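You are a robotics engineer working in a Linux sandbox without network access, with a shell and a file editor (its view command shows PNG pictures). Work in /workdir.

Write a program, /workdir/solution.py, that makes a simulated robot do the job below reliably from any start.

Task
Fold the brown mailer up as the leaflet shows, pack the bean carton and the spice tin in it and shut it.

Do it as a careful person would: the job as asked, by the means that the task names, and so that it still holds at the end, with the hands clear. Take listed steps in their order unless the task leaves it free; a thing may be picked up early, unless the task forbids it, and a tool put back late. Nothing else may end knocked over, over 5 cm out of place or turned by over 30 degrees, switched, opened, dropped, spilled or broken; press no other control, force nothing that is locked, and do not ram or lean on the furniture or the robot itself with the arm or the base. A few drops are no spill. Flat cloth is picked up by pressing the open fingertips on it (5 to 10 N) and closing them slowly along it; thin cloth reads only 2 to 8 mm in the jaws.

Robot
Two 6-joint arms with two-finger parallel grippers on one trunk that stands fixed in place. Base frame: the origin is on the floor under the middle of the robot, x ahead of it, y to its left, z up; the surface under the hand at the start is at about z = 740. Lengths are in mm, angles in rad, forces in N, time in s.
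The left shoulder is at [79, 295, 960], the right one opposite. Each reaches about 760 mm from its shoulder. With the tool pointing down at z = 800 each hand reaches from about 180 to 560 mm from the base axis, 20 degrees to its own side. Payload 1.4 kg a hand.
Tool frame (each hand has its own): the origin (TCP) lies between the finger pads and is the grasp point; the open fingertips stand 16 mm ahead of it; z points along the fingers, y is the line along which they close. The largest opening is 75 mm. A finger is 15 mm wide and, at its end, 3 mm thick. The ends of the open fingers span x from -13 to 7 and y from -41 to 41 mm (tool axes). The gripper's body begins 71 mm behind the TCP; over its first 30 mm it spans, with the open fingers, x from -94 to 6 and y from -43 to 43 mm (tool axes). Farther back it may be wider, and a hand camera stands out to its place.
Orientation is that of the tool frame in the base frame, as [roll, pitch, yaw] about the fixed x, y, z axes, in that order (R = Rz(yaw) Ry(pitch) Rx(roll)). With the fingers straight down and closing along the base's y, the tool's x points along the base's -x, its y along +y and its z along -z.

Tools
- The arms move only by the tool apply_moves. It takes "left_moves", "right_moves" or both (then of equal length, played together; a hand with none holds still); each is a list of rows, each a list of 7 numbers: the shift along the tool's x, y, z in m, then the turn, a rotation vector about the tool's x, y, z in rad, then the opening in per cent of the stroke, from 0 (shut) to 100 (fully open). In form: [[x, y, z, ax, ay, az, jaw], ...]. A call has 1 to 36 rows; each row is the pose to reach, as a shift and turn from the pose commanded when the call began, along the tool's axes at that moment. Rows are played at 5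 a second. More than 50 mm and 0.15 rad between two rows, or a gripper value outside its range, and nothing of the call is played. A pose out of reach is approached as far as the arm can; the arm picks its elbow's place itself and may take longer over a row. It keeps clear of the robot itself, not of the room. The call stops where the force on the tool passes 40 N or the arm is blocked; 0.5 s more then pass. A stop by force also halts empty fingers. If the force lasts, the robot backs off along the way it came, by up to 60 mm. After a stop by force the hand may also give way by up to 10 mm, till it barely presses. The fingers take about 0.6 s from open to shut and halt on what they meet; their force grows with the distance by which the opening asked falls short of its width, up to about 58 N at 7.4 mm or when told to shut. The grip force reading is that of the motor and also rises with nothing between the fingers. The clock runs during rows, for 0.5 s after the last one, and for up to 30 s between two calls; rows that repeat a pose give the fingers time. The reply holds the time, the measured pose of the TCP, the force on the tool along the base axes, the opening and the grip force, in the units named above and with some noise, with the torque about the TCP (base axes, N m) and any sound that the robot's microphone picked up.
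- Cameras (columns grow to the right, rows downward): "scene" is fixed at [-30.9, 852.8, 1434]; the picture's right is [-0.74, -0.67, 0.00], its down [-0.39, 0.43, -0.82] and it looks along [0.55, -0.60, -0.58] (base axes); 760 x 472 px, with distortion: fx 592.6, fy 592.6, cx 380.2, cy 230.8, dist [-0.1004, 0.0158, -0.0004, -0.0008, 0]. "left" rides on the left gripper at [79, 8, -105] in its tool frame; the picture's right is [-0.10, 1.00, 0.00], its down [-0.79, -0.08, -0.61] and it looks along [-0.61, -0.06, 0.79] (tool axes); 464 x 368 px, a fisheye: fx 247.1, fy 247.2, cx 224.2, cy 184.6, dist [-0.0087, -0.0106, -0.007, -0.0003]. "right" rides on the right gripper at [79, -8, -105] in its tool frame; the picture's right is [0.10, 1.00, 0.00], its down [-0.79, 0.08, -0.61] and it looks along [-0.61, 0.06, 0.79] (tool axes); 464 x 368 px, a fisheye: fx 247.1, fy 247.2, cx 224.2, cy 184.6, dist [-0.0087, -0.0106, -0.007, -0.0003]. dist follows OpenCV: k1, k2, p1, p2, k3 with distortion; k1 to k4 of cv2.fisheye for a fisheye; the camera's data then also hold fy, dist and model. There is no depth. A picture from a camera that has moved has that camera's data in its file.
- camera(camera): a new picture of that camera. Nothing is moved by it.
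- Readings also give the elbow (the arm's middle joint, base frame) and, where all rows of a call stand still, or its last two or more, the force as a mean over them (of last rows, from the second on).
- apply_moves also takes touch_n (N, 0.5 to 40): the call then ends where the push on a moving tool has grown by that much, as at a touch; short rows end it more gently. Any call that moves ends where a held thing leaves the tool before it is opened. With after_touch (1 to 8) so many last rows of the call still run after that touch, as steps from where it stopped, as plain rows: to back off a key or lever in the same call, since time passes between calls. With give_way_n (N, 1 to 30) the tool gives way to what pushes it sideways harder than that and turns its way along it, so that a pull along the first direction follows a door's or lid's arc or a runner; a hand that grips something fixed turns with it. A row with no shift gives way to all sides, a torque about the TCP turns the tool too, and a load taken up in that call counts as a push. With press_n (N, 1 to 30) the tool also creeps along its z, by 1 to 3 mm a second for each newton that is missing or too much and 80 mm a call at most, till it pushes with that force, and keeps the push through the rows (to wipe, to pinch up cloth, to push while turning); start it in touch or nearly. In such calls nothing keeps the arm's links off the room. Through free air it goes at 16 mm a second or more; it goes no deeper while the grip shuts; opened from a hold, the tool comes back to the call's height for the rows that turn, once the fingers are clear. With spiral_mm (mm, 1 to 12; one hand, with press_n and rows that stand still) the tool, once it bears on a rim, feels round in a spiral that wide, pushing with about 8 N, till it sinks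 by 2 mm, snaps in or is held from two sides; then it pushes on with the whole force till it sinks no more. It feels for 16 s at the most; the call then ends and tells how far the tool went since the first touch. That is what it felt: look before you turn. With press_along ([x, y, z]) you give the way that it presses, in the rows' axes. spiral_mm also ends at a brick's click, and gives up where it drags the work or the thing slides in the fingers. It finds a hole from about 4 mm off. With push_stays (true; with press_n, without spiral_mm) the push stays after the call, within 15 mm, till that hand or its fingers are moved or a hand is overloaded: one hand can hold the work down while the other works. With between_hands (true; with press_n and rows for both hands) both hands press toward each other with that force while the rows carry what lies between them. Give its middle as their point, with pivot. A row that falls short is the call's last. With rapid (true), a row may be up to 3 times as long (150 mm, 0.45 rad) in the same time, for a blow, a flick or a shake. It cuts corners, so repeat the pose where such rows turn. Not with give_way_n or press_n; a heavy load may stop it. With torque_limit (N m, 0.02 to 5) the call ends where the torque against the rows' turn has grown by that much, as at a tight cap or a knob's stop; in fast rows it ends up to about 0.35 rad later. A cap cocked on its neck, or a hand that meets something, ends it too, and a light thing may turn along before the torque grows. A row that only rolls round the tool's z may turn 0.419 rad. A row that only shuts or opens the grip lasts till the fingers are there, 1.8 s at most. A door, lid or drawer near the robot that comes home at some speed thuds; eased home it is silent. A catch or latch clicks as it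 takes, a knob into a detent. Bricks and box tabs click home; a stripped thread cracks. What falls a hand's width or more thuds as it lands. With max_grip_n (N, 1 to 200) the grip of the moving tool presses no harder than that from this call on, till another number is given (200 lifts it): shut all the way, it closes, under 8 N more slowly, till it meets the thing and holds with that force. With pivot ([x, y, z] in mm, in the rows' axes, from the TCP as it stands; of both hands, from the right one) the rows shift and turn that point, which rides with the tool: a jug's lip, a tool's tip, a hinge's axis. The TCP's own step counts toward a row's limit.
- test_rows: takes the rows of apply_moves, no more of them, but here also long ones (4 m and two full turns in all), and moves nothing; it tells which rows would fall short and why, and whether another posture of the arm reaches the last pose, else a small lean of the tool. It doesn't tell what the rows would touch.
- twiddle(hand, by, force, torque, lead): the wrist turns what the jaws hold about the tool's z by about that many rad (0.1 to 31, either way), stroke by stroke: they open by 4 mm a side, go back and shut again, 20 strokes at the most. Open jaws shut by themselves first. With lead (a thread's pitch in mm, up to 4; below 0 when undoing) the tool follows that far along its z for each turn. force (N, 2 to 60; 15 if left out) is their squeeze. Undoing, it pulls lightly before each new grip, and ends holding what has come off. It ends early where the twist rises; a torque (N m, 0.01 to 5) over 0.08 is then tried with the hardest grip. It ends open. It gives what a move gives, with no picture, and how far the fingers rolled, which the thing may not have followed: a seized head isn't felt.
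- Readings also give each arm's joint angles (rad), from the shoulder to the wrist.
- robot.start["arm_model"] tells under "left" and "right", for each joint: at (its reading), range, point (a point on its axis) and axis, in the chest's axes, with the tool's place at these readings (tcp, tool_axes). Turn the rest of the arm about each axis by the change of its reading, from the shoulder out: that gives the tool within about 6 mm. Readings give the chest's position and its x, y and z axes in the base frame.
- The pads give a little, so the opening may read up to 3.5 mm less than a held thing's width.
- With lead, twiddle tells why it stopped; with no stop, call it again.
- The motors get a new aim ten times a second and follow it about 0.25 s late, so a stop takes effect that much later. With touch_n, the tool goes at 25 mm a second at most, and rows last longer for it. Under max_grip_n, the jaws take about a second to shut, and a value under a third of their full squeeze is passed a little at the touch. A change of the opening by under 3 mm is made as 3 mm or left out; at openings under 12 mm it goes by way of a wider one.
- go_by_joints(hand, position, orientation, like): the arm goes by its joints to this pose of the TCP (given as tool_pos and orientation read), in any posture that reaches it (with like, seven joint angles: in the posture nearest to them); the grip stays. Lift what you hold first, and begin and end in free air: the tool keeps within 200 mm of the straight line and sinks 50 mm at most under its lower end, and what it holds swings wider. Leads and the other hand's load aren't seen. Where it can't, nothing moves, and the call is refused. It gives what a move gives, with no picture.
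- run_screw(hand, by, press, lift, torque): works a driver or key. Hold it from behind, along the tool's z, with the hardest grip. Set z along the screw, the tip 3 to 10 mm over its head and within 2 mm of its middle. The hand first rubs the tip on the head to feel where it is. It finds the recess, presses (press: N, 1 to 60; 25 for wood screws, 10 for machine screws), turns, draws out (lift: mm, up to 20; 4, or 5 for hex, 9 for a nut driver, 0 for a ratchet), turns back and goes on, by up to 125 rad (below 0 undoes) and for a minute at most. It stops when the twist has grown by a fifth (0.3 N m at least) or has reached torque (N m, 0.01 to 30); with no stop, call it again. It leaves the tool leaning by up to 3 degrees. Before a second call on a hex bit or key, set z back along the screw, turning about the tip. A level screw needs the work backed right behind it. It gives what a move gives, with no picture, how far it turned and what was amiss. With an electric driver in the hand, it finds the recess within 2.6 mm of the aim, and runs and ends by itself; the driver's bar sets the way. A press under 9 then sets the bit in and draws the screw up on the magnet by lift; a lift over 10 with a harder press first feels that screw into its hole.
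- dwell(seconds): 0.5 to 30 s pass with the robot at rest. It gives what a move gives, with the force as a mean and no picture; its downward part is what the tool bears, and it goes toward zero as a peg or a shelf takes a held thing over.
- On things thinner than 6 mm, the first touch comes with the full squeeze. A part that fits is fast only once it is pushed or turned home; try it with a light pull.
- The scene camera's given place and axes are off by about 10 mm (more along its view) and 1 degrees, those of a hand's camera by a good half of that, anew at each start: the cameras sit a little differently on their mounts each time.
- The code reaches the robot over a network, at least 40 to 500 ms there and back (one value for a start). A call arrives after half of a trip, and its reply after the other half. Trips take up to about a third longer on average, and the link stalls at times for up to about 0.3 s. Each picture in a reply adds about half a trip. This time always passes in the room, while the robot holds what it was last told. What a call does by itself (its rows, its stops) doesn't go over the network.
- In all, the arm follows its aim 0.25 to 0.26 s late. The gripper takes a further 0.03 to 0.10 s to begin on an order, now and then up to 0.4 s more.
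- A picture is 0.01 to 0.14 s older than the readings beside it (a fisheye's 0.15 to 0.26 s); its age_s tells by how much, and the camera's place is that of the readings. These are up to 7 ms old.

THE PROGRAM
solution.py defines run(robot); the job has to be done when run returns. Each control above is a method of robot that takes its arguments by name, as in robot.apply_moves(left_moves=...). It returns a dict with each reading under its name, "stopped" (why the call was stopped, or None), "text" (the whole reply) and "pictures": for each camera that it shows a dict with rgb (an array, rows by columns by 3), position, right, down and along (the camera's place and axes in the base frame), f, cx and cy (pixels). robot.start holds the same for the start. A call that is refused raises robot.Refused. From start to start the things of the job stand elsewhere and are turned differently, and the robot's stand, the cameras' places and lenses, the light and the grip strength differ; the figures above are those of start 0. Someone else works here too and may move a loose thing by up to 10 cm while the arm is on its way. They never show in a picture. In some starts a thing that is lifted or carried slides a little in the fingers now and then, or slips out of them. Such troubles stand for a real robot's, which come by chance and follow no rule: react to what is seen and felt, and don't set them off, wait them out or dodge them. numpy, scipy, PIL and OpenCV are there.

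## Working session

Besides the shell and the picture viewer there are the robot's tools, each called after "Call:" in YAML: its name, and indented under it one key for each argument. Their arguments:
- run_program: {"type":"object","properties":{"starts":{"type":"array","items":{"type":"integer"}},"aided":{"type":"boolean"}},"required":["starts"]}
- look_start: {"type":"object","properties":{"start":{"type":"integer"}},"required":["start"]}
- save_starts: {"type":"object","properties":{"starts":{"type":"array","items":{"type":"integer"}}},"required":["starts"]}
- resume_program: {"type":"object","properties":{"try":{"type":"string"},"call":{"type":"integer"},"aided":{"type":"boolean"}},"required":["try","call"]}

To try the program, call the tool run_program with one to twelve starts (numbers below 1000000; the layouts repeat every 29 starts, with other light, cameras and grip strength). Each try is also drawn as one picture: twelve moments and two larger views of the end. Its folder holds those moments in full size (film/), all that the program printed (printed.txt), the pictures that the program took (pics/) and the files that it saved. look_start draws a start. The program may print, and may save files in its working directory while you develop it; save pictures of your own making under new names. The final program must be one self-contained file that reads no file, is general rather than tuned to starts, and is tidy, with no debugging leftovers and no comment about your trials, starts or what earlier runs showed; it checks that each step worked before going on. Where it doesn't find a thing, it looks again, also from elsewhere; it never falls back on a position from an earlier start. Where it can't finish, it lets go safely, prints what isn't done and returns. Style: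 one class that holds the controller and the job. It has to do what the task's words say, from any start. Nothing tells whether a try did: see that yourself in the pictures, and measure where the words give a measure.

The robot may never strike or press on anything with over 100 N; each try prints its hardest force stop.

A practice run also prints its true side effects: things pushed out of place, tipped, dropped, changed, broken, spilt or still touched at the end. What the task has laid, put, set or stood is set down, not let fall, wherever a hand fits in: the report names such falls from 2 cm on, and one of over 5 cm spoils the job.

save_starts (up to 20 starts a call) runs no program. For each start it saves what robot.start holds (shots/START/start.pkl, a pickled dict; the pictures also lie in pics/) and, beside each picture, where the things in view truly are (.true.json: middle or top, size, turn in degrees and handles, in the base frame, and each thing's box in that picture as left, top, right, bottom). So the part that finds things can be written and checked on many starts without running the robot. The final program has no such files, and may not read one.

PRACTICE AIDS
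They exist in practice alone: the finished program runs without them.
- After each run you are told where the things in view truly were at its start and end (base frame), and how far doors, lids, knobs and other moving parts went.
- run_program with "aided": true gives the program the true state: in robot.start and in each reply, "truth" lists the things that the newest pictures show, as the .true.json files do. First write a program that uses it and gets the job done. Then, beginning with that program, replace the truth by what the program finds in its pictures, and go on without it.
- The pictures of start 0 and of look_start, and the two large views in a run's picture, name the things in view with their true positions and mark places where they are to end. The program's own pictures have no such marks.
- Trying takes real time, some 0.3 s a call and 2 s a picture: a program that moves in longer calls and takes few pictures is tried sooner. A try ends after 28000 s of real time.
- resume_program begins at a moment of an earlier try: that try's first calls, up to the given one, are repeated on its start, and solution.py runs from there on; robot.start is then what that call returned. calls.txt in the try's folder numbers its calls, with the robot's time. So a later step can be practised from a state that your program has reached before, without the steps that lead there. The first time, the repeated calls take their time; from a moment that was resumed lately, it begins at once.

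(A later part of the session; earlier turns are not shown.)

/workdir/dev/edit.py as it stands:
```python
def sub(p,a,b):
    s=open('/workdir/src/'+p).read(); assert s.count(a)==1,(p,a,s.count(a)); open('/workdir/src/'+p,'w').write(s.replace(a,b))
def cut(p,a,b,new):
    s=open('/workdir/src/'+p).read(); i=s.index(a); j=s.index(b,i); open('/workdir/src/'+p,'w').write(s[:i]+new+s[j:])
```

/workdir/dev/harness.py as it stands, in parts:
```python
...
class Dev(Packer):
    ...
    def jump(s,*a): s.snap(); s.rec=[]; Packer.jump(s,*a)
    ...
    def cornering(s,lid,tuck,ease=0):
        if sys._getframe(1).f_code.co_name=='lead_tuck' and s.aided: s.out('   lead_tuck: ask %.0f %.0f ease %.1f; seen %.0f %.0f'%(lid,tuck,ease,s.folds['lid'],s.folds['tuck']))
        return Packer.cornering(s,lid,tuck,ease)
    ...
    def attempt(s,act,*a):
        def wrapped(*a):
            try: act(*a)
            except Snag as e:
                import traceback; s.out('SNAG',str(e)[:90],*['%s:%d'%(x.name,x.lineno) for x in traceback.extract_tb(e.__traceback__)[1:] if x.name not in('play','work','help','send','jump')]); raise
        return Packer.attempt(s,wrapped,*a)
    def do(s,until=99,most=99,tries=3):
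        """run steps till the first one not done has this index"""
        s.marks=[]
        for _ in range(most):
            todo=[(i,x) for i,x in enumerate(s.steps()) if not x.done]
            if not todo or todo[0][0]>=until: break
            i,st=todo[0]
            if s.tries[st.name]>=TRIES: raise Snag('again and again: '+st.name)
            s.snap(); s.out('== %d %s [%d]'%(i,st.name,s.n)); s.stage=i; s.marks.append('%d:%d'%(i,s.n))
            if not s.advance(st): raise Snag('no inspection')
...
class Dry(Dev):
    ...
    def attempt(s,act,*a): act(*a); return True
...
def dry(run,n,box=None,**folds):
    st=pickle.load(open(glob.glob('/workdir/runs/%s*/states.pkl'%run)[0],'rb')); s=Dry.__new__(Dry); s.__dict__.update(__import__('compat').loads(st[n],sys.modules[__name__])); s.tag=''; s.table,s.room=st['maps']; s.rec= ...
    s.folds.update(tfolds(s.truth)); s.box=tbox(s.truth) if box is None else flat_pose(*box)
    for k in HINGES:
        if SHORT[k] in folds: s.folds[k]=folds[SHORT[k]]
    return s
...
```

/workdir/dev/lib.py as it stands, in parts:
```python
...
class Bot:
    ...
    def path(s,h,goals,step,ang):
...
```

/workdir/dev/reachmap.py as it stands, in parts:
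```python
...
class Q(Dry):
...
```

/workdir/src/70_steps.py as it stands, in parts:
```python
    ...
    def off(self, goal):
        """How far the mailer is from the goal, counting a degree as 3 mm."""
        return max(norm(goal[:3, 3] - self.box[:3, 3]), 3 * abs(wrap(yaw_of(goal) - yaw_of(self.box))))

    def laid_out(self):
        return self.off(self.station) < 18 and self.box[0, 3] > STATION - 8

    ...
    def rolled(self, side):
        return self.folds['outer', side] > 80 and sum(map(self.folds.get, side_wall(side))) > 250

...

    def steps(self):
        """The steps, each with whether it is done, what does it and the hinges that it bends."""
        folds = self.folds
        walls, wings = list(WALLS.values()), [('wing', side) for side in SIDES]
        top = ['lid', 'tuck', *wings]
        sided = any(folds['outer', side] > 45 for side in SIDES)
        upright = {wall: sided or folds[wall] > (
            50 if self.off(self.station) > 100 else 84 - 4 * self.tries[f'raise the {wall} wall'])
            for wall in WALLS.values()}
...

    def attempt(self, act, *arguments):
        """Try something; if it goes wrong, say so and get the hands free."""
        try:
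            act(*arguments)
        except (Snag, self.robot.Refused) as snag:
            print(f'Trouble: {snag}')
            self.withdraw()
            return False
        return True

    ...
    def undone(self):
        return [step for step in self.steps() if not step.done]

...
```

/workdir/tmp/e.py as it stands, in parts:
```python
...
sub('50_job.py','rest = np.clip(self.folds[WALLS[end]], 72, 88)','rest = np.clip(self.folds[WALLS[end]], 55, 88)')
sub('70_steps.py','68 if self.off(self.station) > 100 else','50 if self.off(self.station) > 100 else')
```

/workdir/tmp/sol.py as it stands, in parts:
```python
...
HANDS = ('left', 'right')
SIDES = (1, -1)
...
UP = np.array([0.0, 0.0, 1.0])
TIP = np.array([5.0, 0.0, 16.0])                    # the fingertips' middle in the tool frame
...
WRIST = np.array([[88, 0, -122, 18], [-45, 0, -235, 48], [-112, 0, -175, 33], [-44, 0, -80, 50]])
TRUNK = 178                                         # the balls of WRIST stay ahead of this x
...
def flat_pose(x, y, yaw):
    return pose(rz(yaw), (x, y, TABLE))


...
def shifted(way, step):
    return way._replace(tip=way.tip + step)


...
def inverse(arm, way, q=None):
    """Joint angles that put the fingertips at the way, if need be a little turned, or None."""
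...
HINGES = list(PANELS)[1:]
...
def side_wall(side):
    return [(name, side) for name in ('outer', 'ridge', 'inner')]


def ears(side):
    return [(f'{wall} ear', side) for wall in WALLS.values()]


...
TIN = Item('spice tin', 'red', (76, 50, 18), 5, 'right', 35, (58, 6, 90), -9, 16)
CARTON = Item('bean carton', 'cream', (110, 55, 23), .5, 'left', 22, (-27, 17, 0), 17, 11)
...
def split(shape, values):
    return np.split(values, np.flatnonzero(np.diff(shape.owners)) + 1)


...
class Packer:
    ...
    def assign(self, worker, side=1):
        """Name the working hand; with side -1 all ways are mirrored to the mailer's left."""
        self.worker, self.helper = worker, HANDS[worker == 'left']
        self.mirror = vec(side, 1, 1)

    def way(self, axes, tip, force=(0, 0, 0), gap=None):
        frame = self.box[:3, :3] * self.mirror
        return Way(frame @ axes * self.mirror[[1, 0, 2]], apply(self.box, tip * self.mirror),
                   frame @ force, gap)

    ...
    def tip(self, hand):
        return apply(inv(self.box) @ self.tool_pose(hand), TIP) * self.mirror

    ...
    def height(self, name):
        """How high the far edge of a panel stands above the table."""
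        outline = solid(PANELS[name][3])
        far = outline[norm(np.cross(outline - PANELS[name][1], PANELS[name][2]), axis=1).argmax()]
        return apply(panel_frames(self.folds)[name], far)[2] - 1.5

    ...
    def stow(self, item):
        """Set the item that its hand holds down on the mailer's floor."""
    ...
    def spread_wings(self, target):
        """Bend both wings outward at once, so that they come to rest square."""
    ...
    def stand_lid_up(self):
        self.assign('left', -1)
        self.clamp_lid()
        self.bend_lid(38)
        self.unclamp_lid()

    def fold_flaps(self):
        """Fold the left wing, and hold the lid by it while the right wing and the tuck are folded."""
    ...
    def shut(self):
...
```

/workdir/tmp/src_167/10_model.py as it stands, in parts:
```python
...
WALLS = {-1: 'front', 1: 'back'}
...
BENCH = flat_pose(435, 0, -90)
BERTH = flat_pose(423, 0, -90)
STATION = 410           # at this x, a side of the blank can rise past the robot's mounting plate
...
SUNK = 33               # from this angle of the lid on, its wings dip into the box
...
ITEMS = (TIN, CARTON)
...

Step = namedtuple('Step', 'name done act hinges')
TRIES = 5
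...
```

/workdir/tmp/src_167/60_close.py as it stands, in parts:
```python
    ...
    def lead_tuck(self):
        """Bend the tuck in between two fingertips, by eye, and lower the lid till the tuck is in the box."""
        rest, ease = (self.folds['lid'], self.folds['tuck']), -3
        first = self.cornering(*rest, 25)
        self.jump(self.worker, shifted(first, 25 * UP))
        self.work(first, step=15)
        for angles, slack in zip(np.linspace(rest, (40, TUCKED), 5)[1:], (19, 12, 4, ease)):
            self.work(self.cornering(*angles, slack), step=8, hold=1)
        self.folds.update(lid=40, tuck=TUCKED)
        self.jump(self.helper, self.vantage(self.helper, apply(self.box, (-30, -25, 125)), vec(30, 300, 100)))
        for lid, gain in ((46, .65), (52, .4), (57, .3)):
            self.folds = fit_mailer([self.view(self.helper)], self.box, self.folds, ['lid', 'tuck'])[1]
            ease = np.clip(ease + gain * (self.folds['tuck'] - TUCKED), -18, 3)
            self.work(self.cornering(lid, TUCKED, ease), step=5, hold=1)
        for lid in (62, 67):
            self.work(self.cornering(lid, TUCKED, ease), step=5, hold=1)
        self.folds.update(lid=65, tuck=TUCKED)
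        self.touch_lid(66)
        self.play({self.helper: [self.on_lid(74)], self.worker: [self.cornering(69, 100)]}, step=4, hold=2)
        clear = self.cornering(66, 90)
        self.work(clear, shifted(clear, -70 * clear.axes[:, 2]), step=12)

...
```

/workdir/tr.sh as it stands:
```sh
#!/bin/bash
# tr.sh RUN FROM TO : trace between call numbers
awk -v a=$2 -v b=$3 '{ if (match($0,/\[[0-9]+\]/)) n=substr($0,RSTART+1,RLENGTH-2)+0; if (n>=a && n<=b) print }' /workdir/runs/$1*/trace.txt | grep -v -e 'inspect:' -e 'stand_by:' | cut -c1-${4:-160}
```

```bash
cd /workdir && cat dev/reachmap.py; sed -n 150,200p dev/harness.py; cat src/45_plan.py; cat > tmp/r198.py <<'E'
import sys; sys.path.insert(0,'/workdir/dev')
from harness import *
s=dry('174_start198',882)
s.assign('right'); a=s.arms['right']
print(np.degrees(a.limits.T),np.degrees(a.bias),a.shift,a.offset)
for up in (0,25):
    w=shifted(s.cornering(s.folds['lid'],s.folds['tuck'],25),up*UP)
    q=inverse(a,shifted(w,-a.shift)); print(w.tip,q if q is None else np.degrees(q))
    b=copy.deepcopy(a); b.limits=b.limits+(-1,1); q=inverse(b,shifted(w,-a.shift)); print(q if q is None else np.degrees(q))
E
python3 tmp/r198.py
```

```text
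import sys; sys.path.insert(0,'/workdir/dev')
from harness import *
import harness, traceback
class Q(Dry):
    clear=False
    def jump(s,h,way,load=0):
        arm=s.arms[h]; q=inverse(arm,shifted(way,-arm.shift))
        if q is None: raise Snag('jump')
        arm.q=arm.pull=q; arm.way=way._replace(gap=way.gap if way.gap is not None else arm.way.gap); s.mark(arm,way)
    def mark(s,arm,way):
        m=np.abs(arm.limits.T-arm.q).min(); e=norm(way_at(arm,arm.q).axes-way.axes)
        s.worst=max(s.worst,e)
    def command(s,arm,way):
        r=Packer.command(s,arm,way); s.mark(arm,way); return r
    def send(s,rows,options): return len(rows)
    def bridge(s,before,row): return [row]
    def play(s,ways,step=30,hold=0,**k): Packer.play(s,ways,step=40)
    def read_gap(s,h): return 10
    def status(s,*a,**k): pass
    def out(s,*a,**k): pass
def trial(run,n,side,box,act,folds):
    s=dry(run,n,box); s.__class__=Q; s.side=side; s.worst=0; s.tabs=Counter(); s.folds=dict.fromkeys(HINGES,0.); s.folds.update(folds)
    for a in s.arms.values(): a.shift=np.zeros(3)
    try: act(s)
    except Snag as e:
        return 'X'+[x.name+str(x.lineno) for x in traceback.extract_tb(e.__traceback__) if x.name not in('play','work','help','jump','command','trial','<lambda>')][-1][-10:]
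    return '%.2f'%s.worst
ACTS={'lid':(lambda s:s.start_lid(),{}),'walls':(lambda s:s.start_walls(),{'lid':12}),
 'back':(lambda s:s.fold_back_wall(),{'lid':24,'front':18,'back':32}),'front':(lambda s:s.fold_front_wall(),{'front':18,'back':85})}
if __name__=='__main__':
  run,n=sys.argv[1],int(sys.argv[2])
  for side in (1,-1):
    for name,(act,f) in ACTS.items():
      for x,dyaw in ((410,0),(425,0),(410,5),(410,-5)):
        print(side,name,x,dyaw,' '.join('%d:%s'%(y,trial(run,n,side,(x,side*y,-90-90*side+side*dyaw),act,f)) for y in (-150,-130,-115,-100,-70,0,30,60)),flush=True)
    def bear_down(s,h,w,p): s.play({h:[w]}); return p
def dry(run,n,box=None,**folds):
    st=pickle.load(open(glob.glob('/workdir/runs/%s*/states.pkl'%run)[0],'rb')); s=Dry.__new__(Dry); s.__dict__.update(__import__('compat').loads(st[n],sys.modules[__name__])); s.tag=''; s.table,s.room=st['maps']; s.rec=[]
    s.folds.update(tfolds(s.truth)); s.box=tbox(s.truth) if box is None else flat_pose(*box)
    for k in HINGES:
        if SHORT[k] in folds: s.folds[k]=folds[SHORT[k]]
    return s
def clearance(s,h,way,skip=('base',),parts_skip=('tip',),**ang):
    """min distance hand-panels, (value,what); None if out of reach"""
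    import coll
    q=inverse(s.arms[h],way)
    if q is None: return (-99,'unreach'),None
    a={SHORT[k]:v for k,v in s.folds.items()}; a.update(ang); G=inv(s.box)@forward(s.arms[h],q); C=coll.centres(h,q)
    parts={k:(apply(G,P),r) for k,(P,r) in BX.handpts((way.gap or 0)/.75).items() if k not in parts_skip}; parts['wrist']=(apply(inv(s.box),C[6:13]),coll.SP[6:13,4]-3)
    o=[((BX.pdist(apply(inv(F),P),BX.PAN[n][3])-r).min(),k+'-'+n) for n,F in BX.panels(a).items() if n not in skip for k,(P,r) in parts.items()]
    o+=[((C[7:,0]-coll.SP[7:,4]).min()-165,'trunk'),(np.degrees(np.abs(s.arms[h].limits.T-q).min())-5,'limit')]
    o+=[((parts[k][0][:,2]-parts[k][1]).min(),k+'-table') for k in ('body','cam','wrist')]
    v=min(o); return (round(v[0]),v[1]),q
def resync(s):
    """take over a try whose commanded poses are not known"""
    s.reply=s.robot.start; s.note(s.robot.start); s.call('dwell',seconds=.5)
    for h in HANDS:
        p=s.read_pose(h); p[2,3]+=15
        s.call('go_by_joints',hand=h,position=list(p[:3,3]),orientation=list(Rotation.from_matrix(p[:3,:3]).as_euler('xyz')),like=list(s.reply[h+'_joint angles']))
        s.arms[h].told=p
    for h in HANDS: s.settle(h)

    # ---- Making room

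    def crowding(self, frames, points, margin=20):
        """How much the points come too near to the furniture as they ride through the frames."""
        return np.mean([max(0, margin - least(self.room, apply(frame, points))) for frame in frames])

    def route(self, start, goal, points):
        """Poses from the start to the goal, bowed aside as far as the furniture asks."""
        frames = between(start, goal)
        shares = np.sin(np.linspace(0, np.pi, len(frames)))
        routes = [[nudged(frame, *bow * share, 0) for frame, share in zip(frames, shares)] for bow in BOWS]
        costs = [self.crowding(route, points) + norm(bow) / 50 for route, bow in zip(routes, BOWS)]
        return routes[np.argmin(costs)]

    def choose_places(self):
        """Choose the station for the long walls, with the lid to one side, and the bench for the rest."""
        def station(side, shift):
            return flat_pose(STATION, shift - 40 * side, -90 - 90 * side)

        def cost(choice):
            side, shift = choice
            goal = station(*choice)
            return (self.crowding([goal], MAILER.points) + abs(shift) / 7
                    + abs(wrap(yaw_of(goal) - yaw_of(self.box))) / 3 - 8 * side)

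        choice = min(product((1, -1), range(-90, 91, 15)), key=cost)
        self.side, self.station = choice[0], station(*choice)
        reach = sampled(SIDE_ROOM + mirrored(SIDE_ROOM))
        self.bench = nudged(BENCH, *min(
            product((0, -5), range(-90, 91, 30), (-3, 0, 3)), key=lambda change:
            self.crowding([nudged(BENCH, *change)], reach, 10) + norm(change * vec(.3, .1, .5))))

    def clear_way(self):
        """Move the items to where neither the mailer nor the hands will sweep."""
        walls = placed(MAILER, list(panel_frames({**self.folds, 'front': 80, 'back': 80}).values()))
        swept = (covered(self.route(self.box, self.station, MAILER.points), [hull(MAILER.points)])
                 | covered(self.route(self.station, self.bench, walls), [hull(walls)])
                 | covered([self.station], [WALL_ROOM * vec(self.side, 1)])
                 | covered([self.bench], [SIDE_ROOM + mirrored(SIDE_ROOM)]))
        free = np.minimum(depth_in(swept == 0) - depth_in(swept), self.table + 10)
        for item in ITEMS:
            self.find(item)
            if least(free, apply(self.places[item], sampled(footprint(item)))) < 22:
                self.park(item, free)

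    def park(self, item, free):
        """Move the item to a near spot that lies deep in the free field and suits the hand."""
        grip = self.pick(item, (12, 22, 0, 35, -12, -24))
        place, rim = self.places[item], sampled(footprint(item), 15)
        changes = np.array(list(product(*[range(-300, 301, 20)] * 2, range(-90, 91, 30))))
        costs = [norm(change * vec(.06, .06, .03)) - min(40, least(free, apply(nudged(place, *change), rim)))
                 for change in changes]
        spots = (nudged(place, *changes[index]) for index in np.argsort(costs))
        spot = next((spot for spot in spots if self.handles(item, spot, grip)
                     and self.handles(item, spot, aim(0, item.tilt), aim(180, item.tilt))), place)
        self.set_down(item, spot, grip)

    def plan_slide(self, frames):
        """Both hands' ways from two spots on the blank, through as many of the frames as can be."""
        def strain(tracks):
            reaches = [norm((track - self.arms[hand].points[0])[:, :2], axis=1)
                       for hand, track in zip(HANDS, tracks)]
            return np.abs(np.array(reaches) - 380).max() - norm(tracks[0][0] - tracks[1][0]) / 3

        for count in sorted({max(2, round(share * len(frames))) for share in (1, .7, .5, .3)})[::-1]:
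            tracks = [np.array([apply(frame, spot) for frame in frames[:count]]) for spot in SPOTS]
            tracks = [track for track in tracks
                      if track[:, 0].min() > self.edge + 15 and least(self.room, track) > 60]
            for pair in sorted(permutations(tracks, 2), key=strain):
                if norm(pair[0][0] - pair[1][0]) > 170 and (pair[0] - pair[1])[:, 1].min() > 70:
                    ways = {hand: self.leaning(hand, track) for hand, track in zip(HANDS, pair)}
                    if all(ways.values()) and min(map(self.apart, *ways.values())) > 20:
                        return frames[count - 1], ways
        raise Snag('the fingers find no hold on the blank')

    def leaning(self, hand, track):
        """Ways along the track, with the fingers as steep as the reach allows, or None."""
        reach = norm((track - self.arms[hand].points[0])[:, :2], axis=1)
        for azimuth in (35, 15, 55, 75):
            ways = [Way(aim(azimuth if hand == 'right' else -azimuth, tilt), tip, np.zeros(3), 0)
                    for tip, tilt in zip(track, np.interp(reach, [440, 570], [9, 30]))]
            if all(self.reaches(hand, way) for way in
                   (shifted(ways[0], 60 * UP), shifted(ways[-1], 60 * UP), ways[-1], *ways[::3])):
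                return ways

    def apart(self, *ways):
        """How near the arms come to each other with the hands at these ways."""
        (left, sizes), (right, radii) = (balls(self.arms[hand], inverse(self.arms[hand], way), 0)
                                         for hand, way in zip(HANDS, ways))
        return (cdist(left, right) - sizes[:, None] - radii).min()
[[-148.  -88.    2.  -88.    2. -118.]
 [ 173.  118.  175.   88.  178.  118.]] [ 0. -0.  1. -3.  1.  3.] [-11.  -2.  -0.] [-11.  -2.  -5.]
[491. -24. 943.] [ 23.  52.  37.  77.  50. -69.]
[ 23.  52.  37.  77.  50. -69.]
[491. -24. 968.] None
[ 23.  61.  14.  91.  50. -69.]
```

```bash
cd /workdir && cat > dev/reach2.py <<'E'
import sys; sys.path.insert(0,'/workdir/dev')
from reachmap import *
import functools
harness.fit_mailer=lambda v,b,f,h:(b,f,1)
B={k:89.7 for k in [*side_wall(1),*side_wall(-1),*ears(1),*ears(-1),'front','back']}
class Q2(Q):
    def view(s,h): return None
    def overhang(s,i): return 0
    def holds(s,i): return True
    def read_gap(s,h): return 4
    def mark(s,arm,way):
        Q.mark(s,arm,way); s.elbow=min(s.elbow,np.degrees(arm.q[2]))
        s.trunk=min(s.trunk,((WRIST[:, :3] - TIP) @ way.axes[0] + way.tip[0] - WRIST[:, 3]).min()-TRUNK)
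@functools.cache
def base(run,n): return dry(run,n)
def trial(run,n,box,act,folds):
    s=copy.copy(base(run,n)); s.arms=copy.deepcopy(s.arms); s.box=flat_pose(*box); s.__class__=Q2; s.worst=0; s.elbow=99; s.trunk=99; s.tabs=Counter(); s.packed=set(); s.folds=dict.fromkeys(HINGES,0.); s.folds.update(B); s.folds.update(folds)
    try: act(s)
    except Snag as e:
        return 'X'+[x.name+str(x.lineno) for x in traceback.extract_tb(e.__traceback__) if x.name not in('play','work','help','jump','command','trial','<lambda>')][-1][-10:]
    return '%2.0f/%2.0f/%3.0f'%(s.worst*100,s.elbow,s.trunk)
W=lambda a:{('wing',1):a,('wing',-1):a}
ACTS={'tin':(lambda s:s.stow(TIN),{}),'carton':(lambda s:s.stow(CARTON),{}),'stand':(lambda s:s.stand_lid_up(),{'lid':-2}),
 'flaps':(lambda s:s.fold_flaps(),{'lid':6}),'wings':(lambda s:s.spread_wings(88),{'lid':4,'tuck':70,**W(100)}),'shut':(lambda s:s.shut(),{'lid':2,'tuck':68,**W(86)})}
if __name__=='__main__':
  run,n=sys.argv[1],int(sys.argv[2])
  for name in sys.argv[3].split(','):
      act,f=ACTS[name]
      for y,yaw in ((0,-90),(0,-83),(0,-97),(25,-90),(-25,-90)):
        print('%6s %3d %d'%(name,y,yaw),' '.join('%d:%s'%(x,trial(run,n,(x,y,yaw),act,f)) for x in (385,400,415,430,445,460)),flush=True)
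E
time python3 dev/reach2.py 174_start198 882 tin,carton,stand,flaps,wings,shut; for d in runs/17[34]_*; do echo $(basename $d) $(awk '/^== 13/{print "13:" b} /^== 18/{print "18:" b} {if (match($0,/\| [0-9]+ -?[0-9]+ 74[0-9] -?[0-9]+/)) b=substr($0,RSTART+2,RLENGTH-2)}' $d/trace.txt | sed 's/ 74. / /' | tr '\n' ' '); done
```

```text
   tin   0 -90 385: 0/99/ 12 400: 0/99/ 27 415: 0/99/ 42 430: 0/98/ 57 445: 0/95/ 72 460: 0/91/ 87
   tin   0 -83 385: 0/99/ 23 400: 0/99/ 38 415: 0/99/ 53 430: 0/99/ 68 445: 0/97/ 83 460: 0/94/ 98
   tin   0 -97 385: 0/99/-10 400: 0/99/  5 415: 0/96/ 20 430: 0/94/ 35 445: 0/91/ 50 460: 0/87/ 65
   tin  25 -90 385: 0/99/ 12 400: 0/97/ 27 415: 0/95/ 42 430: 0/92/ 57 445: 0/88/ 72 460: 0/85/ 87
   tin -25 -90 385: 0/99/ 12 400: 0/99/ 27 415: 0/99/ 42 430: 0/99/ 57 445: 0/99/ 72 460: 0/97/ 87
carton   0 -90 385: 0/99/ 37 400: 0/99/ 52 415: 0/99/ 67 430: 0/99/ 82 445: 0/99/ 97 460: 0/99/ 99
carton   0 -83 385: 0/99/ 26 400: 0/99/ 41 415: 0/99/ 56 430: 0/99/ 71 445: 0/99/ 86 460: 0/99/ 99
carton   0 -97 385: 0/99/ 46 400: 0/99/ 61 415: 0/99/ 76 430: 0/99/ 91 445: 0/99/ 99 460: 0/98/ 99
carton  25 -90 385: 0/99/ 37 400: 0/99/ 52 415: 0/99/ 67 430: 0/99/ 82 445: 0/99/ 97 460: 0/99/ 99
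carton -25 -90 385: 0/99/ 37 400: 0/99/ 52 415: 0/99/ 67 430: 0/99/ 82 445: 0/98/ 97 460: 0/94/ 99
 stand   0 -90 385: 0/84/ 99 400: 0/78/ 99 415: 0/73/ 99 430: 0/66/ 99 445: 0/59/ 99 460: 0/50/ 99
 stand   0 -83 385: 0/67/ 99 400: 0/59/ 99 415:Xmp_lid1799 430:Xmp_lid1799 445:Xmp_lid1799 460:Xmp_lid1799
 stand   0 -97 385: 0/98/ 74 400: 0/93/ 89 415: 0/89/ 99 430: 0/84/ 99 445: 0/79/ 99 460: 0/73/ 99
 stand  25 -90 385: 0/85/ 99 400: 0/80/ 99 415: 0/74/ 99 430: 0/68/ 99 445: 0/61/ 99 460: 0/52/ 99
 stand -25 -90 385: 0/82/ 99 400: 0/76/ 99 415: 0/70/ 99 430: 0/64/ 99 445: 0/56/ 99 460: 0/47/ 99
 flaps   0 -90 385: 0/84/ 31 400: 0/80/ 31 415: 0/75/ 31 430: 0/70/ 31 445: 0/64/ 31 460: 0/57/ 31
 flaps   0 -83 385: 0/75/ 31 400: 0/69/ 31 415: 0/63/ 31 430: 0/57/ 31 445: 0/48/ 31 460:Xmp_lid1799
 flaps   0 -97 385: 0/92/ 31 400: 0/88/ 31 415: 0/83/ 31 430: 0/79/ 31 445: 0/74/ 31 460: 0/68/ 31
 flaps  25 -90 385: 0/82/ 31 400: 0/78/ 31 415: 0/73/ 31 430: 0/67/ 31 445: 0/61/ 31 460: 0/54/ 31
 flaps -25 -90 385: 0/85/ 31 400: 0/81/ 31 415: 0/76/ 31 430: 0/71/ 31 445: 0/65/ 31 460: 0/58/ 31
 wings   0 -90 385: 0/99/-42 400: 0/99/-27 415: 0/99/-12 430: 0/99/  3 445: 0/99/ 18 460: 0/99/ 33
 wings   0 -83 385: 0/99/-74 400: 0/99/-59 415: 0/99/-44 430: 0/99/-29 445: 0/99/-14 460: 0/99/  1
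 wings   0 -97 385: 0/99/-61 400: 0/99/-46 415: 0/99/-31 430: 0/99/-16 445: 0/99/ -1 460: 0/99/ 14
 wings  25 -90 385: 0/99/-42 400: 0/99/-27 415: 0/99/-12 430: 0/99/  3 445: 0/99/ 18 460: 0/99/ 33
 wings -25 -90 385: 0/99/-42 400: 0/99/-27 415: 0/99/-12 430: 0/99/  3 445: 0/99/ 18 460: 0/99/ 33
  shut   0 -90 385: 0/69/  0 400: 0/62/ 15 415: 0/55/ 30 430: 0/47/ 31 445: 0/35/ 31 460: 2/17/ 31
  shut   0 -83 385: 0/59/ 25 400: 0/51/ 31 415: 0/41/ 31 430: 1/28/ 31 445: 6/23/ 31 460:Xd_tuck1870
  shut   0 -97 385: 0/77/-23 400: 0/71/ -8 415: 0/66/  7 430: 0/59/ 22 445: 0/51/ 31 460: 0/41/ 31
  shut  25 -90 385: 0/65/  0 400: 0/58/ 15 415: 0/51/ 30 430: 0/41/ 31 445: 0/23/ 31 460: 5/14/ 31
  shut -25 -90 385: 0/72/  0 400: 0/66/ 15 415: 0/59/ 30 430: 0/51/ 31 445: 0/41/ 31 460: 0/24/ 31
173_start190 13:421 -3 -89 18:422 -7 -82
173_start191 13:421 3 -89 18:412 -3 -85
173_start192 13:425 0 -89 18:426 -4 -84
173_start193 13:439 -3 -89 18:439 -14 -85
173_start194 13:425 -3 -90 18:422 -5 -85
173_start195 13:420 -2 -90 18:424 -6 -86
173_start196 13:425 -3 -90 18:429 -2 -86
173_start197 13:423 -1 -89 18:427 -5 -86
173_start207
173_start208 13:423 -3 -90 18:425 -6 -86
173_start211 13:422 -2 -89 18:427 -8 -86
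173_start218 13:424 -1 -90 18:426 -4 -85
174_start198 13:438 -6 -89 18:439 -10 -83 18:439 -10 -83 18:439 -10 -83 18:439 -10 -83 18:439 -10 -83
174_start199 13:426 -2 -89 18:432 -12 -85
174_start200 13:437 1 -89 18:431 0 -86
174_start201 13:437 2 -88 18:439 -2 -84
174_start202 13:436 1 -89 18:436 -5 -85
174_start203 13:423 -2 -89 18:427 -9 -85
174_start204 13:423 0 -91 18:418 -6 -85
174_start205 13:423 -1 -89 18:416 -7 -85
174_start206 13:437 -2 -90 18:438 -6 -85
174_start207 13:420 -1 -88 18:419 -8 -84
174_start209 13:421 -2 -89 18:423 -12 -85
174_start210 13:423 -2 -90 18:423 -8 -85
real	0m23.515s
user	0m23.211s
sys	0m0.104s
```

```bash
cd /workdir && ./tr.sh 174_start200 606 636 170 | grep -v view_mailer | cut -c1-150; ./tr.sh 174_start200 653 690 170 | grep -v view_mailer | cut -c1-150; grep -c "" runs/17[34]*/trace.txt >/dev/null; grep -h -B1 -A1 "press_ridge:155[13]" runs/17[34]*/trace.txt | grep -A1 "press_ridge:155[13] . *(\(9\|10\). 1[0-9]" | head -0
```

```text
[606] track | 
   seen off (3 -2 -0.5) topR 11/11 outerR 2/2
== 11 roll the right wall in [606]
[607] pin:1097 l(-38 -12 46.1) F(-1 -2 1) | 
   land left 5.8 [-4.  2. 10.]
[612] pin:1098 l(-41 -12 -0.0) F(-0 -3 21) | 
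[613] pin:1098 l(-40 -12 0.3) F(0 -2 18) | 
[614] roll_side:1535 r(263 -11 28.8) F(0 -1 2) | 
[615] roll_side:1536 r(223 -10 3.4) F(1 2 -2) | topR=12 outerR=4
[616] roll_side:1537 r(122 -11 85.4) F(1 1 3) g57.5/0 | 437 -1 741 -90 innerR=7 topR=24 outerR=77 fearR=88 bearR=88
[617] roll_side:1538 r(86 -11 70.3) F(-1 1 2) g57.8/0 | innerR=12 topR=58 outerR=90 fearR=90
[618] roll_side:1539 r(87 -10 55.3) F(0 -2 3) g47.5/1 | topR=99
[619] roll_side:1541 r(88 -10 44.2) F(1 -2 3) g47.5/1 | innerR=30
[620] roll_side:1541 r(89 -10 38.1) F(-1 -1 3) g42.5/1 | innerR=37
[621] roll_side:1541 r(92 -9 29.6) F(-1 -1 2) g39.8/0 | innerR=49
[622] roll_side:1541 r(93 -9 20.7) F(-2 -0 4) g35.8/1 | innerR=57
[623] roll_side:1544 r(93 -8 22.8) F(-0 -1 0) g23.2/22 | innerR=72 topR=91
[624] roll_side:1545 r(96 -8 23.6) F(-2 1 0) g18.5/18 | innerR=89 topR=79
[625] let_go:1066 r(96 -8 23.7) F(-1 -1 -0) g23.5/0 | innerR=85 topR=82
[626] press_ridge:1553 r(97 21 21.2) F(-2 -1 2) g23.5/1 | 437 -2 741 -90 
  [627] ['stopped in row 3 (left hand): the force on the tool passed its limit at 40 N (the readings are from after the stop); the commanded']
[627] press_ridge:1555 r(99 28 24.2) F(1 -6 8) g10.0/7 | 438 -1 741 -89 innerR=110 topR=69
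SNAG stopped in row 3 (left hand): the force on the tool passed its limit at 40 N (the readings fold_side_wall:2000 press_tabs:1573 press_ridge:1555
[628] withdraw:1038 r(99 27 23.7) F(0 -0 1) g36.0/0 | 
[629] withdraw:1040 r(100 -10 71.9) F(-1 2 -1) g36.0/0 | 
[630] withdraw:1040 r(100 -30 102.9) F(-1 1 -1) g36.0/0 | 
[631] withdraw:1040 r(100 -52 132.8) F(-2 1 -1) g36.0/0 | 
[632] withdraw:1038 l(-38 -10 1.8) F(0 -1 9) | 
[633] withdraw:1040 l(-50 -38 55.2) F(1 1 -1) | 437 1 741 -89 
[634] withdraw:1040 l(-55 -49 90.9) F(2 3 -1) | 
[635] withdraw:1040 l(-59 -64 127.0) F(0 1 -2) | 
[653] track | 
   seen off (1 -0 -1.1) innerR 90/110 topR 90/69 outerR 90/90 fearR 90/90 bearR 90/90 back 90/88 front 90/88
== 11 roll the right wall in [653]
[654] pin:1097 l(-41 -13 44.3) F(-1 -1 0) | 
   land left 6.3 [-5.  3. 10.]
[658] pin:1098 l(-45 -15 0.4) F(-2 -4 25) | 
[659] pin:1098 l(-43 -14 1.0) F(-2 -2 16) | 
[660] fold_side_wall:1995 r(101 -11 108.0) F(1 -3 -0) g36.0/0 | 
[661] fold_side_wall:1996 r(102 -14 24.5) F(0 -1 1) g36.0/0 | 
[662] let_go:1066 r(99 -10 24.9) F(1 -1 1) g41.0/0 | 
[663] press_ridge:1553 r(101 25 23.9) F(-0 1 1) g41.0/0 | 
[664] press_ridge:1555 r(101 26 21.8) F(1 -1 2) g10.0/2 | innerR=104 topR=76
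  [665] ['heard: click, click']
[665] press_ridge:1565 r(102 27 17.5) F(1 -3 10) g10.0/1 | innerR=100 topR=80
[666] press_ridge:1566 r(102 26 20.4) F(-2 2 -2) g10.0/1 | 
[667] let_go:1066 r(102 24 19.7) F(-0 1 -2) g17.0/0 | 
[668] press_ridge:1553 r(102 26 25.9) F(0 0 -3) g17.0/0 | 
[669] press_ridge:1555 r(102 26 22.7) F(1 -0 2) g10.2/1 | 
[670] press_ridge:1565 r(103 28 17.3) F(1 -3 10) g10.2/1 | 
[671] press_ridge:1565 r(102 28 16.9) F(0 -5 13) g10.2/1 | 438 1 741 -89 innerR=96 topR=84 back=89 front=89
[672] press_ridge:1565 r(101 27 17.0) F(2 -4 13) g10.2/1 | innerR=93 topR=87
[673] press_ridge:1565 r(100 29 17.7) F(2 -5 17) g10.2/2 | innerR=90 topR=91
[674] press_ridge:1565 r(100 30 18.4) F(5 -8 23) g10.5/2 | bearR=90
[675] press_ridge:1565 r(100 30 19.4) F(5 -3 18) g10.5/2 | 
[676] press_ridge:1565 r(99 31 20.2) F(6 -7 25) g10.8/3 | 
[677] press_ridge:1565 r(99 31 21.4) F(6 -1 20) g10.8/3 | 
[678] press_ridge:1565 r(99 31 21.7) F(8 -5 26) g11.0/5 | 
[679] press_ridge:1566 r(102 23 18.2) F(1 -0 -2) g10.0/2 | 437 1 741 -89 
[680] let_go:1066 r(100 24 18.7) F(0 -0 -2) g36.0/0 | topR=89
[681] press_tabs:1576 r(95 -2 111.3) F(-1 -0 -1) g36.0/0 | 
[682] unpin:1107 l(-45 -15 19.2) F(0 1 -2) | 
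```

```bash
cd /workdir && python3 - <<'E'
import sys; sys.path.insert(0,'dev')
from edit import sub,cut
sub('10_model.py',"BERTH = flat_pose(423, 0, -90)","BERTH = flat_pose(423, 0, -93)")
sub('60_close.py',"self.jump(self.worker, shifted(first, 25 * UP))","self.jump(self.worker, shifted(first, -30 * first.axes[:, 2]))")
cut('70_steps.py',"    def steps(self):","    def attempt(self",'''    def wall_steps(self):
        """The steps that make an open box of the blank."""
        folds, walls = self.folds, list(WALLS.values())
        sided = any(folds['outer', side] > 45 for side in SIDES)
        upright = {wall: sided or folds[wall] > (
            50 if self.off(self.station) > 100 else 84 - 4 * self.tries[f'raise the {wall} wall'])
            for wall in walls}
        started = all(upright.values()) or (folds['front'] > 9 and folds['back'] > 19) or folds['back'] > 60
        lifted = started or self.height('tuck') > 14
        boxed = all(self.rolled(side) and self.tabs[side] > 0 for side in SIDES)
        steps = [
            Step('lay the blank out', lifted or self.laid_out(), self.lay_out, []),
            Step('lift the lid', lifted, self.start_lid, ['lid']),
            Step('start the long walls', started, self.start_walls, [*walls, 'lid']),
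            Step('raise the back wall', upright['back'], self.fold_back_wall, [*walls, 'lid']),
            Step('raise the front wall', upright['front'], self.fold_front_wall, walls),
            Step('turn the mailer', boxed or self.off(self.bench) < (45 if sided else 18),
                 partial(self.move_box, HANDS[self.side > 0], self.side, self.bench), walls)]
        steps += [Step(f'fold the {HANDS[side > 0]} ears in', min(map(folds.get, ears(side))) > 68,
                       partial(self.fold_ears, side), walls + ears(side)) for side in SIDES]
        for side in SIDES[::-1]:
            steps += [Step(f'lift the {HANDS[side > 0]} wall',
                           folds['outer', side] > 30 or self.height(('inner', side)) > 13,
                           partial(self.start_side_wall, side), side_wall(side)[:2]),
                      Step(f'roll the {HANDS[side > 0]} wall in', self.rolled(side) and self.tabs[side] > 0,
                           partial(self.fold_side_wall, side), walls + ears(side) + side_wall(side))]
        return steps

    def packing_steps(self):
        """The steps that fill and shut the box; before one is tried again, the box is set straight anew."""
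        folds, wings = self.folds, [('wing', side) for side in SIDES]
        top = ['lid', 'tuck', *wings]
        closed = folds['lid'] > SUNK
        flapped = folds['tuck'] > 55 and min(map(folds.get, wings)) > 80
        steps = [Step(f'pack the {item.name}', item in self.packed, partial(self.pack, item), ['lid'])
                 for item in ITEMS]
        steps += [
            Step('stand the lid up', folds['lid'] > 0 or folds['wing', 1] > 20, self.stand_lid_up, ['lid']),
            Step('fold the flaps of the lid', closed or flapped, self.fold_flaps, top),
            Step('set the wings square', closed or max(map(folds.get, wings)) < 96,
                 partial(self.spread_wings, 88), top),
            Step('shut the lid', folds['lid'] > 86.5, self.shut, top)]
        stuck = any(self.tries[step.name] and not step.done for step in steps)
        slack = 16 if stuck and self.tries['set the box straight'] < 3 else 35 if self.packed else 12
        return [Step('set the box straight', closed or self.off(BERTH) < slack,
                     partial(self.move_box, 'right', 1, BERTH), ['lid']), *steps]

''')
sub('70_steps.py',"return [step for step in self.steps() if not step.done]","return [step for step in self.wall_steps() + self.packing_steps() if not step.done]")
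sub('10_model.py',"Step = namedtuple('Step', 'name done act hinges')","Step = namedtuple('Step', 'name done act hinges')      # hinges: those that the step bends")
E
python3 - <<'E'
s=open('/workdir/dev/harness.py').read()
s=s.replace("    def do(s,until","    def steps(s): return s.wall_steps()+s.packing_steps()\n    def do(s,until")
open('/workdir/dev/harness.py','w').write(s)
E
./build.sh; python3 dev/reach2.py 174_start198 882 shut; cat mk.sh; cat > tmp/job.py <<'E'
def job(s):
    s.tries['shut the lid']=1
    s.do()
E
./mk.sh 174_start198 882
```

```text
unused top []
unused def __init__
undefined set()
attrs set, never read set()
long [] lines 2145
  shut   0 -90 385: 0/72/  0 400: 0/66/ 15 415: 0/59/ 30 430: 0/51/ 31 445: 0/41/ 31 460: 0/24/ 31
  shut   0 -83 385: 0/61/ 25 400: 0/54/ 31 415: 0/45/ 31 430: 0/32/ 31 445:Xd_tuck1870 460:15/16/ 31
  shut   0 -97 385: 0/80/-23 400: 0/75/ -8 415: 0/70/  7 430: 0/63/ 22 445: 0/56/ 31 460: 0/48/ 31
  shut  25 -90 385: 0/69/  0 400: 0/62/ 15 415: 0/55/ 30 430: 0/47/ 31 445: 0/35/ 31 460: 2/10/ 31
  shut -25 -90 385: 0/74/  0 400: 0/68/ 15 415: 0/62/ 30 430: 0/54/ 31 445: 0/45/ 31 460: 0/32/ 31
#!/bin/bash
# usage: mk.sh RUN CALL  -> solution.py from tmp/job.py
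cd /workdir
(echo "import sys; sys.path.insert(0,'/workdir/dev')"; echo "from harness import *"; cat tmp/job.py; echo "def run(robot): guard(resume(robot,'$1',$2),job)") > solution.py
```

Call:
resume_program:
  try: "174_start198"
  call: 882
  aided: true

```text
start 198: the program ran to its end; ended at 1828 s after 74 calls; force stops 0; side effects: none; picture: runs/175_start198/film.png
truly, at the start (base frame, mm): brown mailer middle [532.0, 112.0, 741.0], turned 139.0 degrees; bean carton middle [433.0, 423.0, 751.0], turned -39.0 degrees; brown mailer inside top [529.0, 109.0, 743.0], turned 139.0 degrees; spice tin middle [399.0, -410.0, 749.0], turned -153.0 degrees; brown mailer right back ear middle [374.0, 123.0, 741.0], turned to 0.0 degrees (shut 90.0, open 0.0); brown mailer right lid wing middle [319.0, 44.0, 741.0], turned to 0.0 degrees (shut 90.0, open 0.0); brown mailer right inner wall middle [371.0, 249.0, 741.0], turned to 0.0 degrees (shut 90.0, open 0.0); brown mailer right wall top middle [399.0, 225.0, 741.0], turned to 0.0 degrees (shut 90.0, open 0.0); brown mailer right outer wall middle [427.0, 201.0, 741.0], turned to 0.0 degrees (shut 90.0, open 0.0); brown mailer back wall middle [470.0, 39.0, 741.0], turned to -0.0 degrees (shut 90.0, open 0.0); brown mailer lid middle [409.0, -32.0, 741.0], turned to -0.0 degrees (shut 90.0, open 0.0); brown mailer right front ear middle [496.0, 266.0, 741.0], turned to -0.0 degrees (shut 90.0, open 0.0); brown mailer tuck flap middle [350.0, -101.0, 741.0], turned to -0.0 degrees (shut 90.0, open 0.0); brown mailer front wall middle [594.0, 184.0, 741.0], turned to 0.0 degrees (shut 90.0, open 0.0); brown mailer left lid wing middle [498.0, -109.0, 741.0], turned to 0.0 degrees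 (shut 90.0, open 0.0); brown mailer left back ear middle [568.0, -43.0, 741.0], turned to 0.0 degrees (shut 90.0, open 0.0)
truly, at the end (base frame, mm): brown mailer right wall top middle [421.0, -102.0, 809.0], turned to 92.6 degrees (shut 90.0, open 0.0); brown mailer left wall top middle [429.0, 98.0, 810.0], turned to 87.6 degrees (shut 90.0, open 0.0); brown mailer left outer wall middle [429.0, 101.0, 776.0], turned to 89.6 degrees (shut 90.0, open 0.0); brown mailer left inner wall middle [429.0, 94.0, 776.0], turned to 91.8 degrees (shut 90.0, open 0.0); brown mailer left lid wing middle [429.0, 90.0, 782.0], turned to 89.1 degrees (shut 90.0, open 0.0); brown mailer right lid wing middle [422.0, -94.0, 782.0], turned to 89.1 degrees (shut 90.0, open 0.0); brown mailer right outer wall middle [421.0, -105.0, 776.0], turned to 89.6 degrees (shut 90.0, open 0.0); brown mailer right inner wall middle [421.0, -98.0, 776.0], turned to 86.8 degrees (shut 90.0, open 0.0); brown mailer lid middle [425.0, -2.0, 807.0], turned to 91.1 degrees (shut 90.0, open 0.0); brown mailer front wall middle [363.0, 0.0, 775.0], turned to 89.2 degrees (shut 90.0, open 0.0)
truly, parts that move: brown mailer right back ear turns from 90 (shut) to 0 (open) degrees: 0 at the start, -22.7 to 165 on the way, 89.6 at the end; brown mailer right lid wing turns from 90 (shut) to 0 (open) degrees: 0 at the start, 0 to 160.8 on the way, 89.1 at the end; brown mailer right inner wall turns from 90 (shut) to 0 (open) degrees: 0 at the start, -0.1 to 99.5 on the way, 86.8 at the end; brown mailer right wall top turns from 90 (shut) to 0 (open) degrees: 0 at the start, 0 to 98.9 on the way, 92.6 at the end; brown mailer right outer wall turns from 90 (shut) to 0 (open) degrees: 0 at the start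, 0 to 90.4 on the way, 89.6 at the end; brown mailer back wall turns from 90 (shut) to 0 (open) degrees: -0 at the start, -0 to 146.9 on the way, 91.1 at the end; brown mailer lid turns from 90 (shut) to 0 (open) degrees: -0 at the start, -28.2 to 91.1 on the way, 91.1 at the end; brown mailer right front ear turns from 90 (shut) to 0 (open) degrees: -0 at the start, -39.9 to 146.5 on the way, 89.5 at the end
[956] end | 425 -2 741 -92 bearR=90 wingR=89 innerR=87 topR=93 outerR=90 back=91 lid=91 fearR=90 tuck=88 front=89 wingL=89 bearL=90 outerL=90 topL=88 fearL=90 innerL=92
12:882 18:907
```

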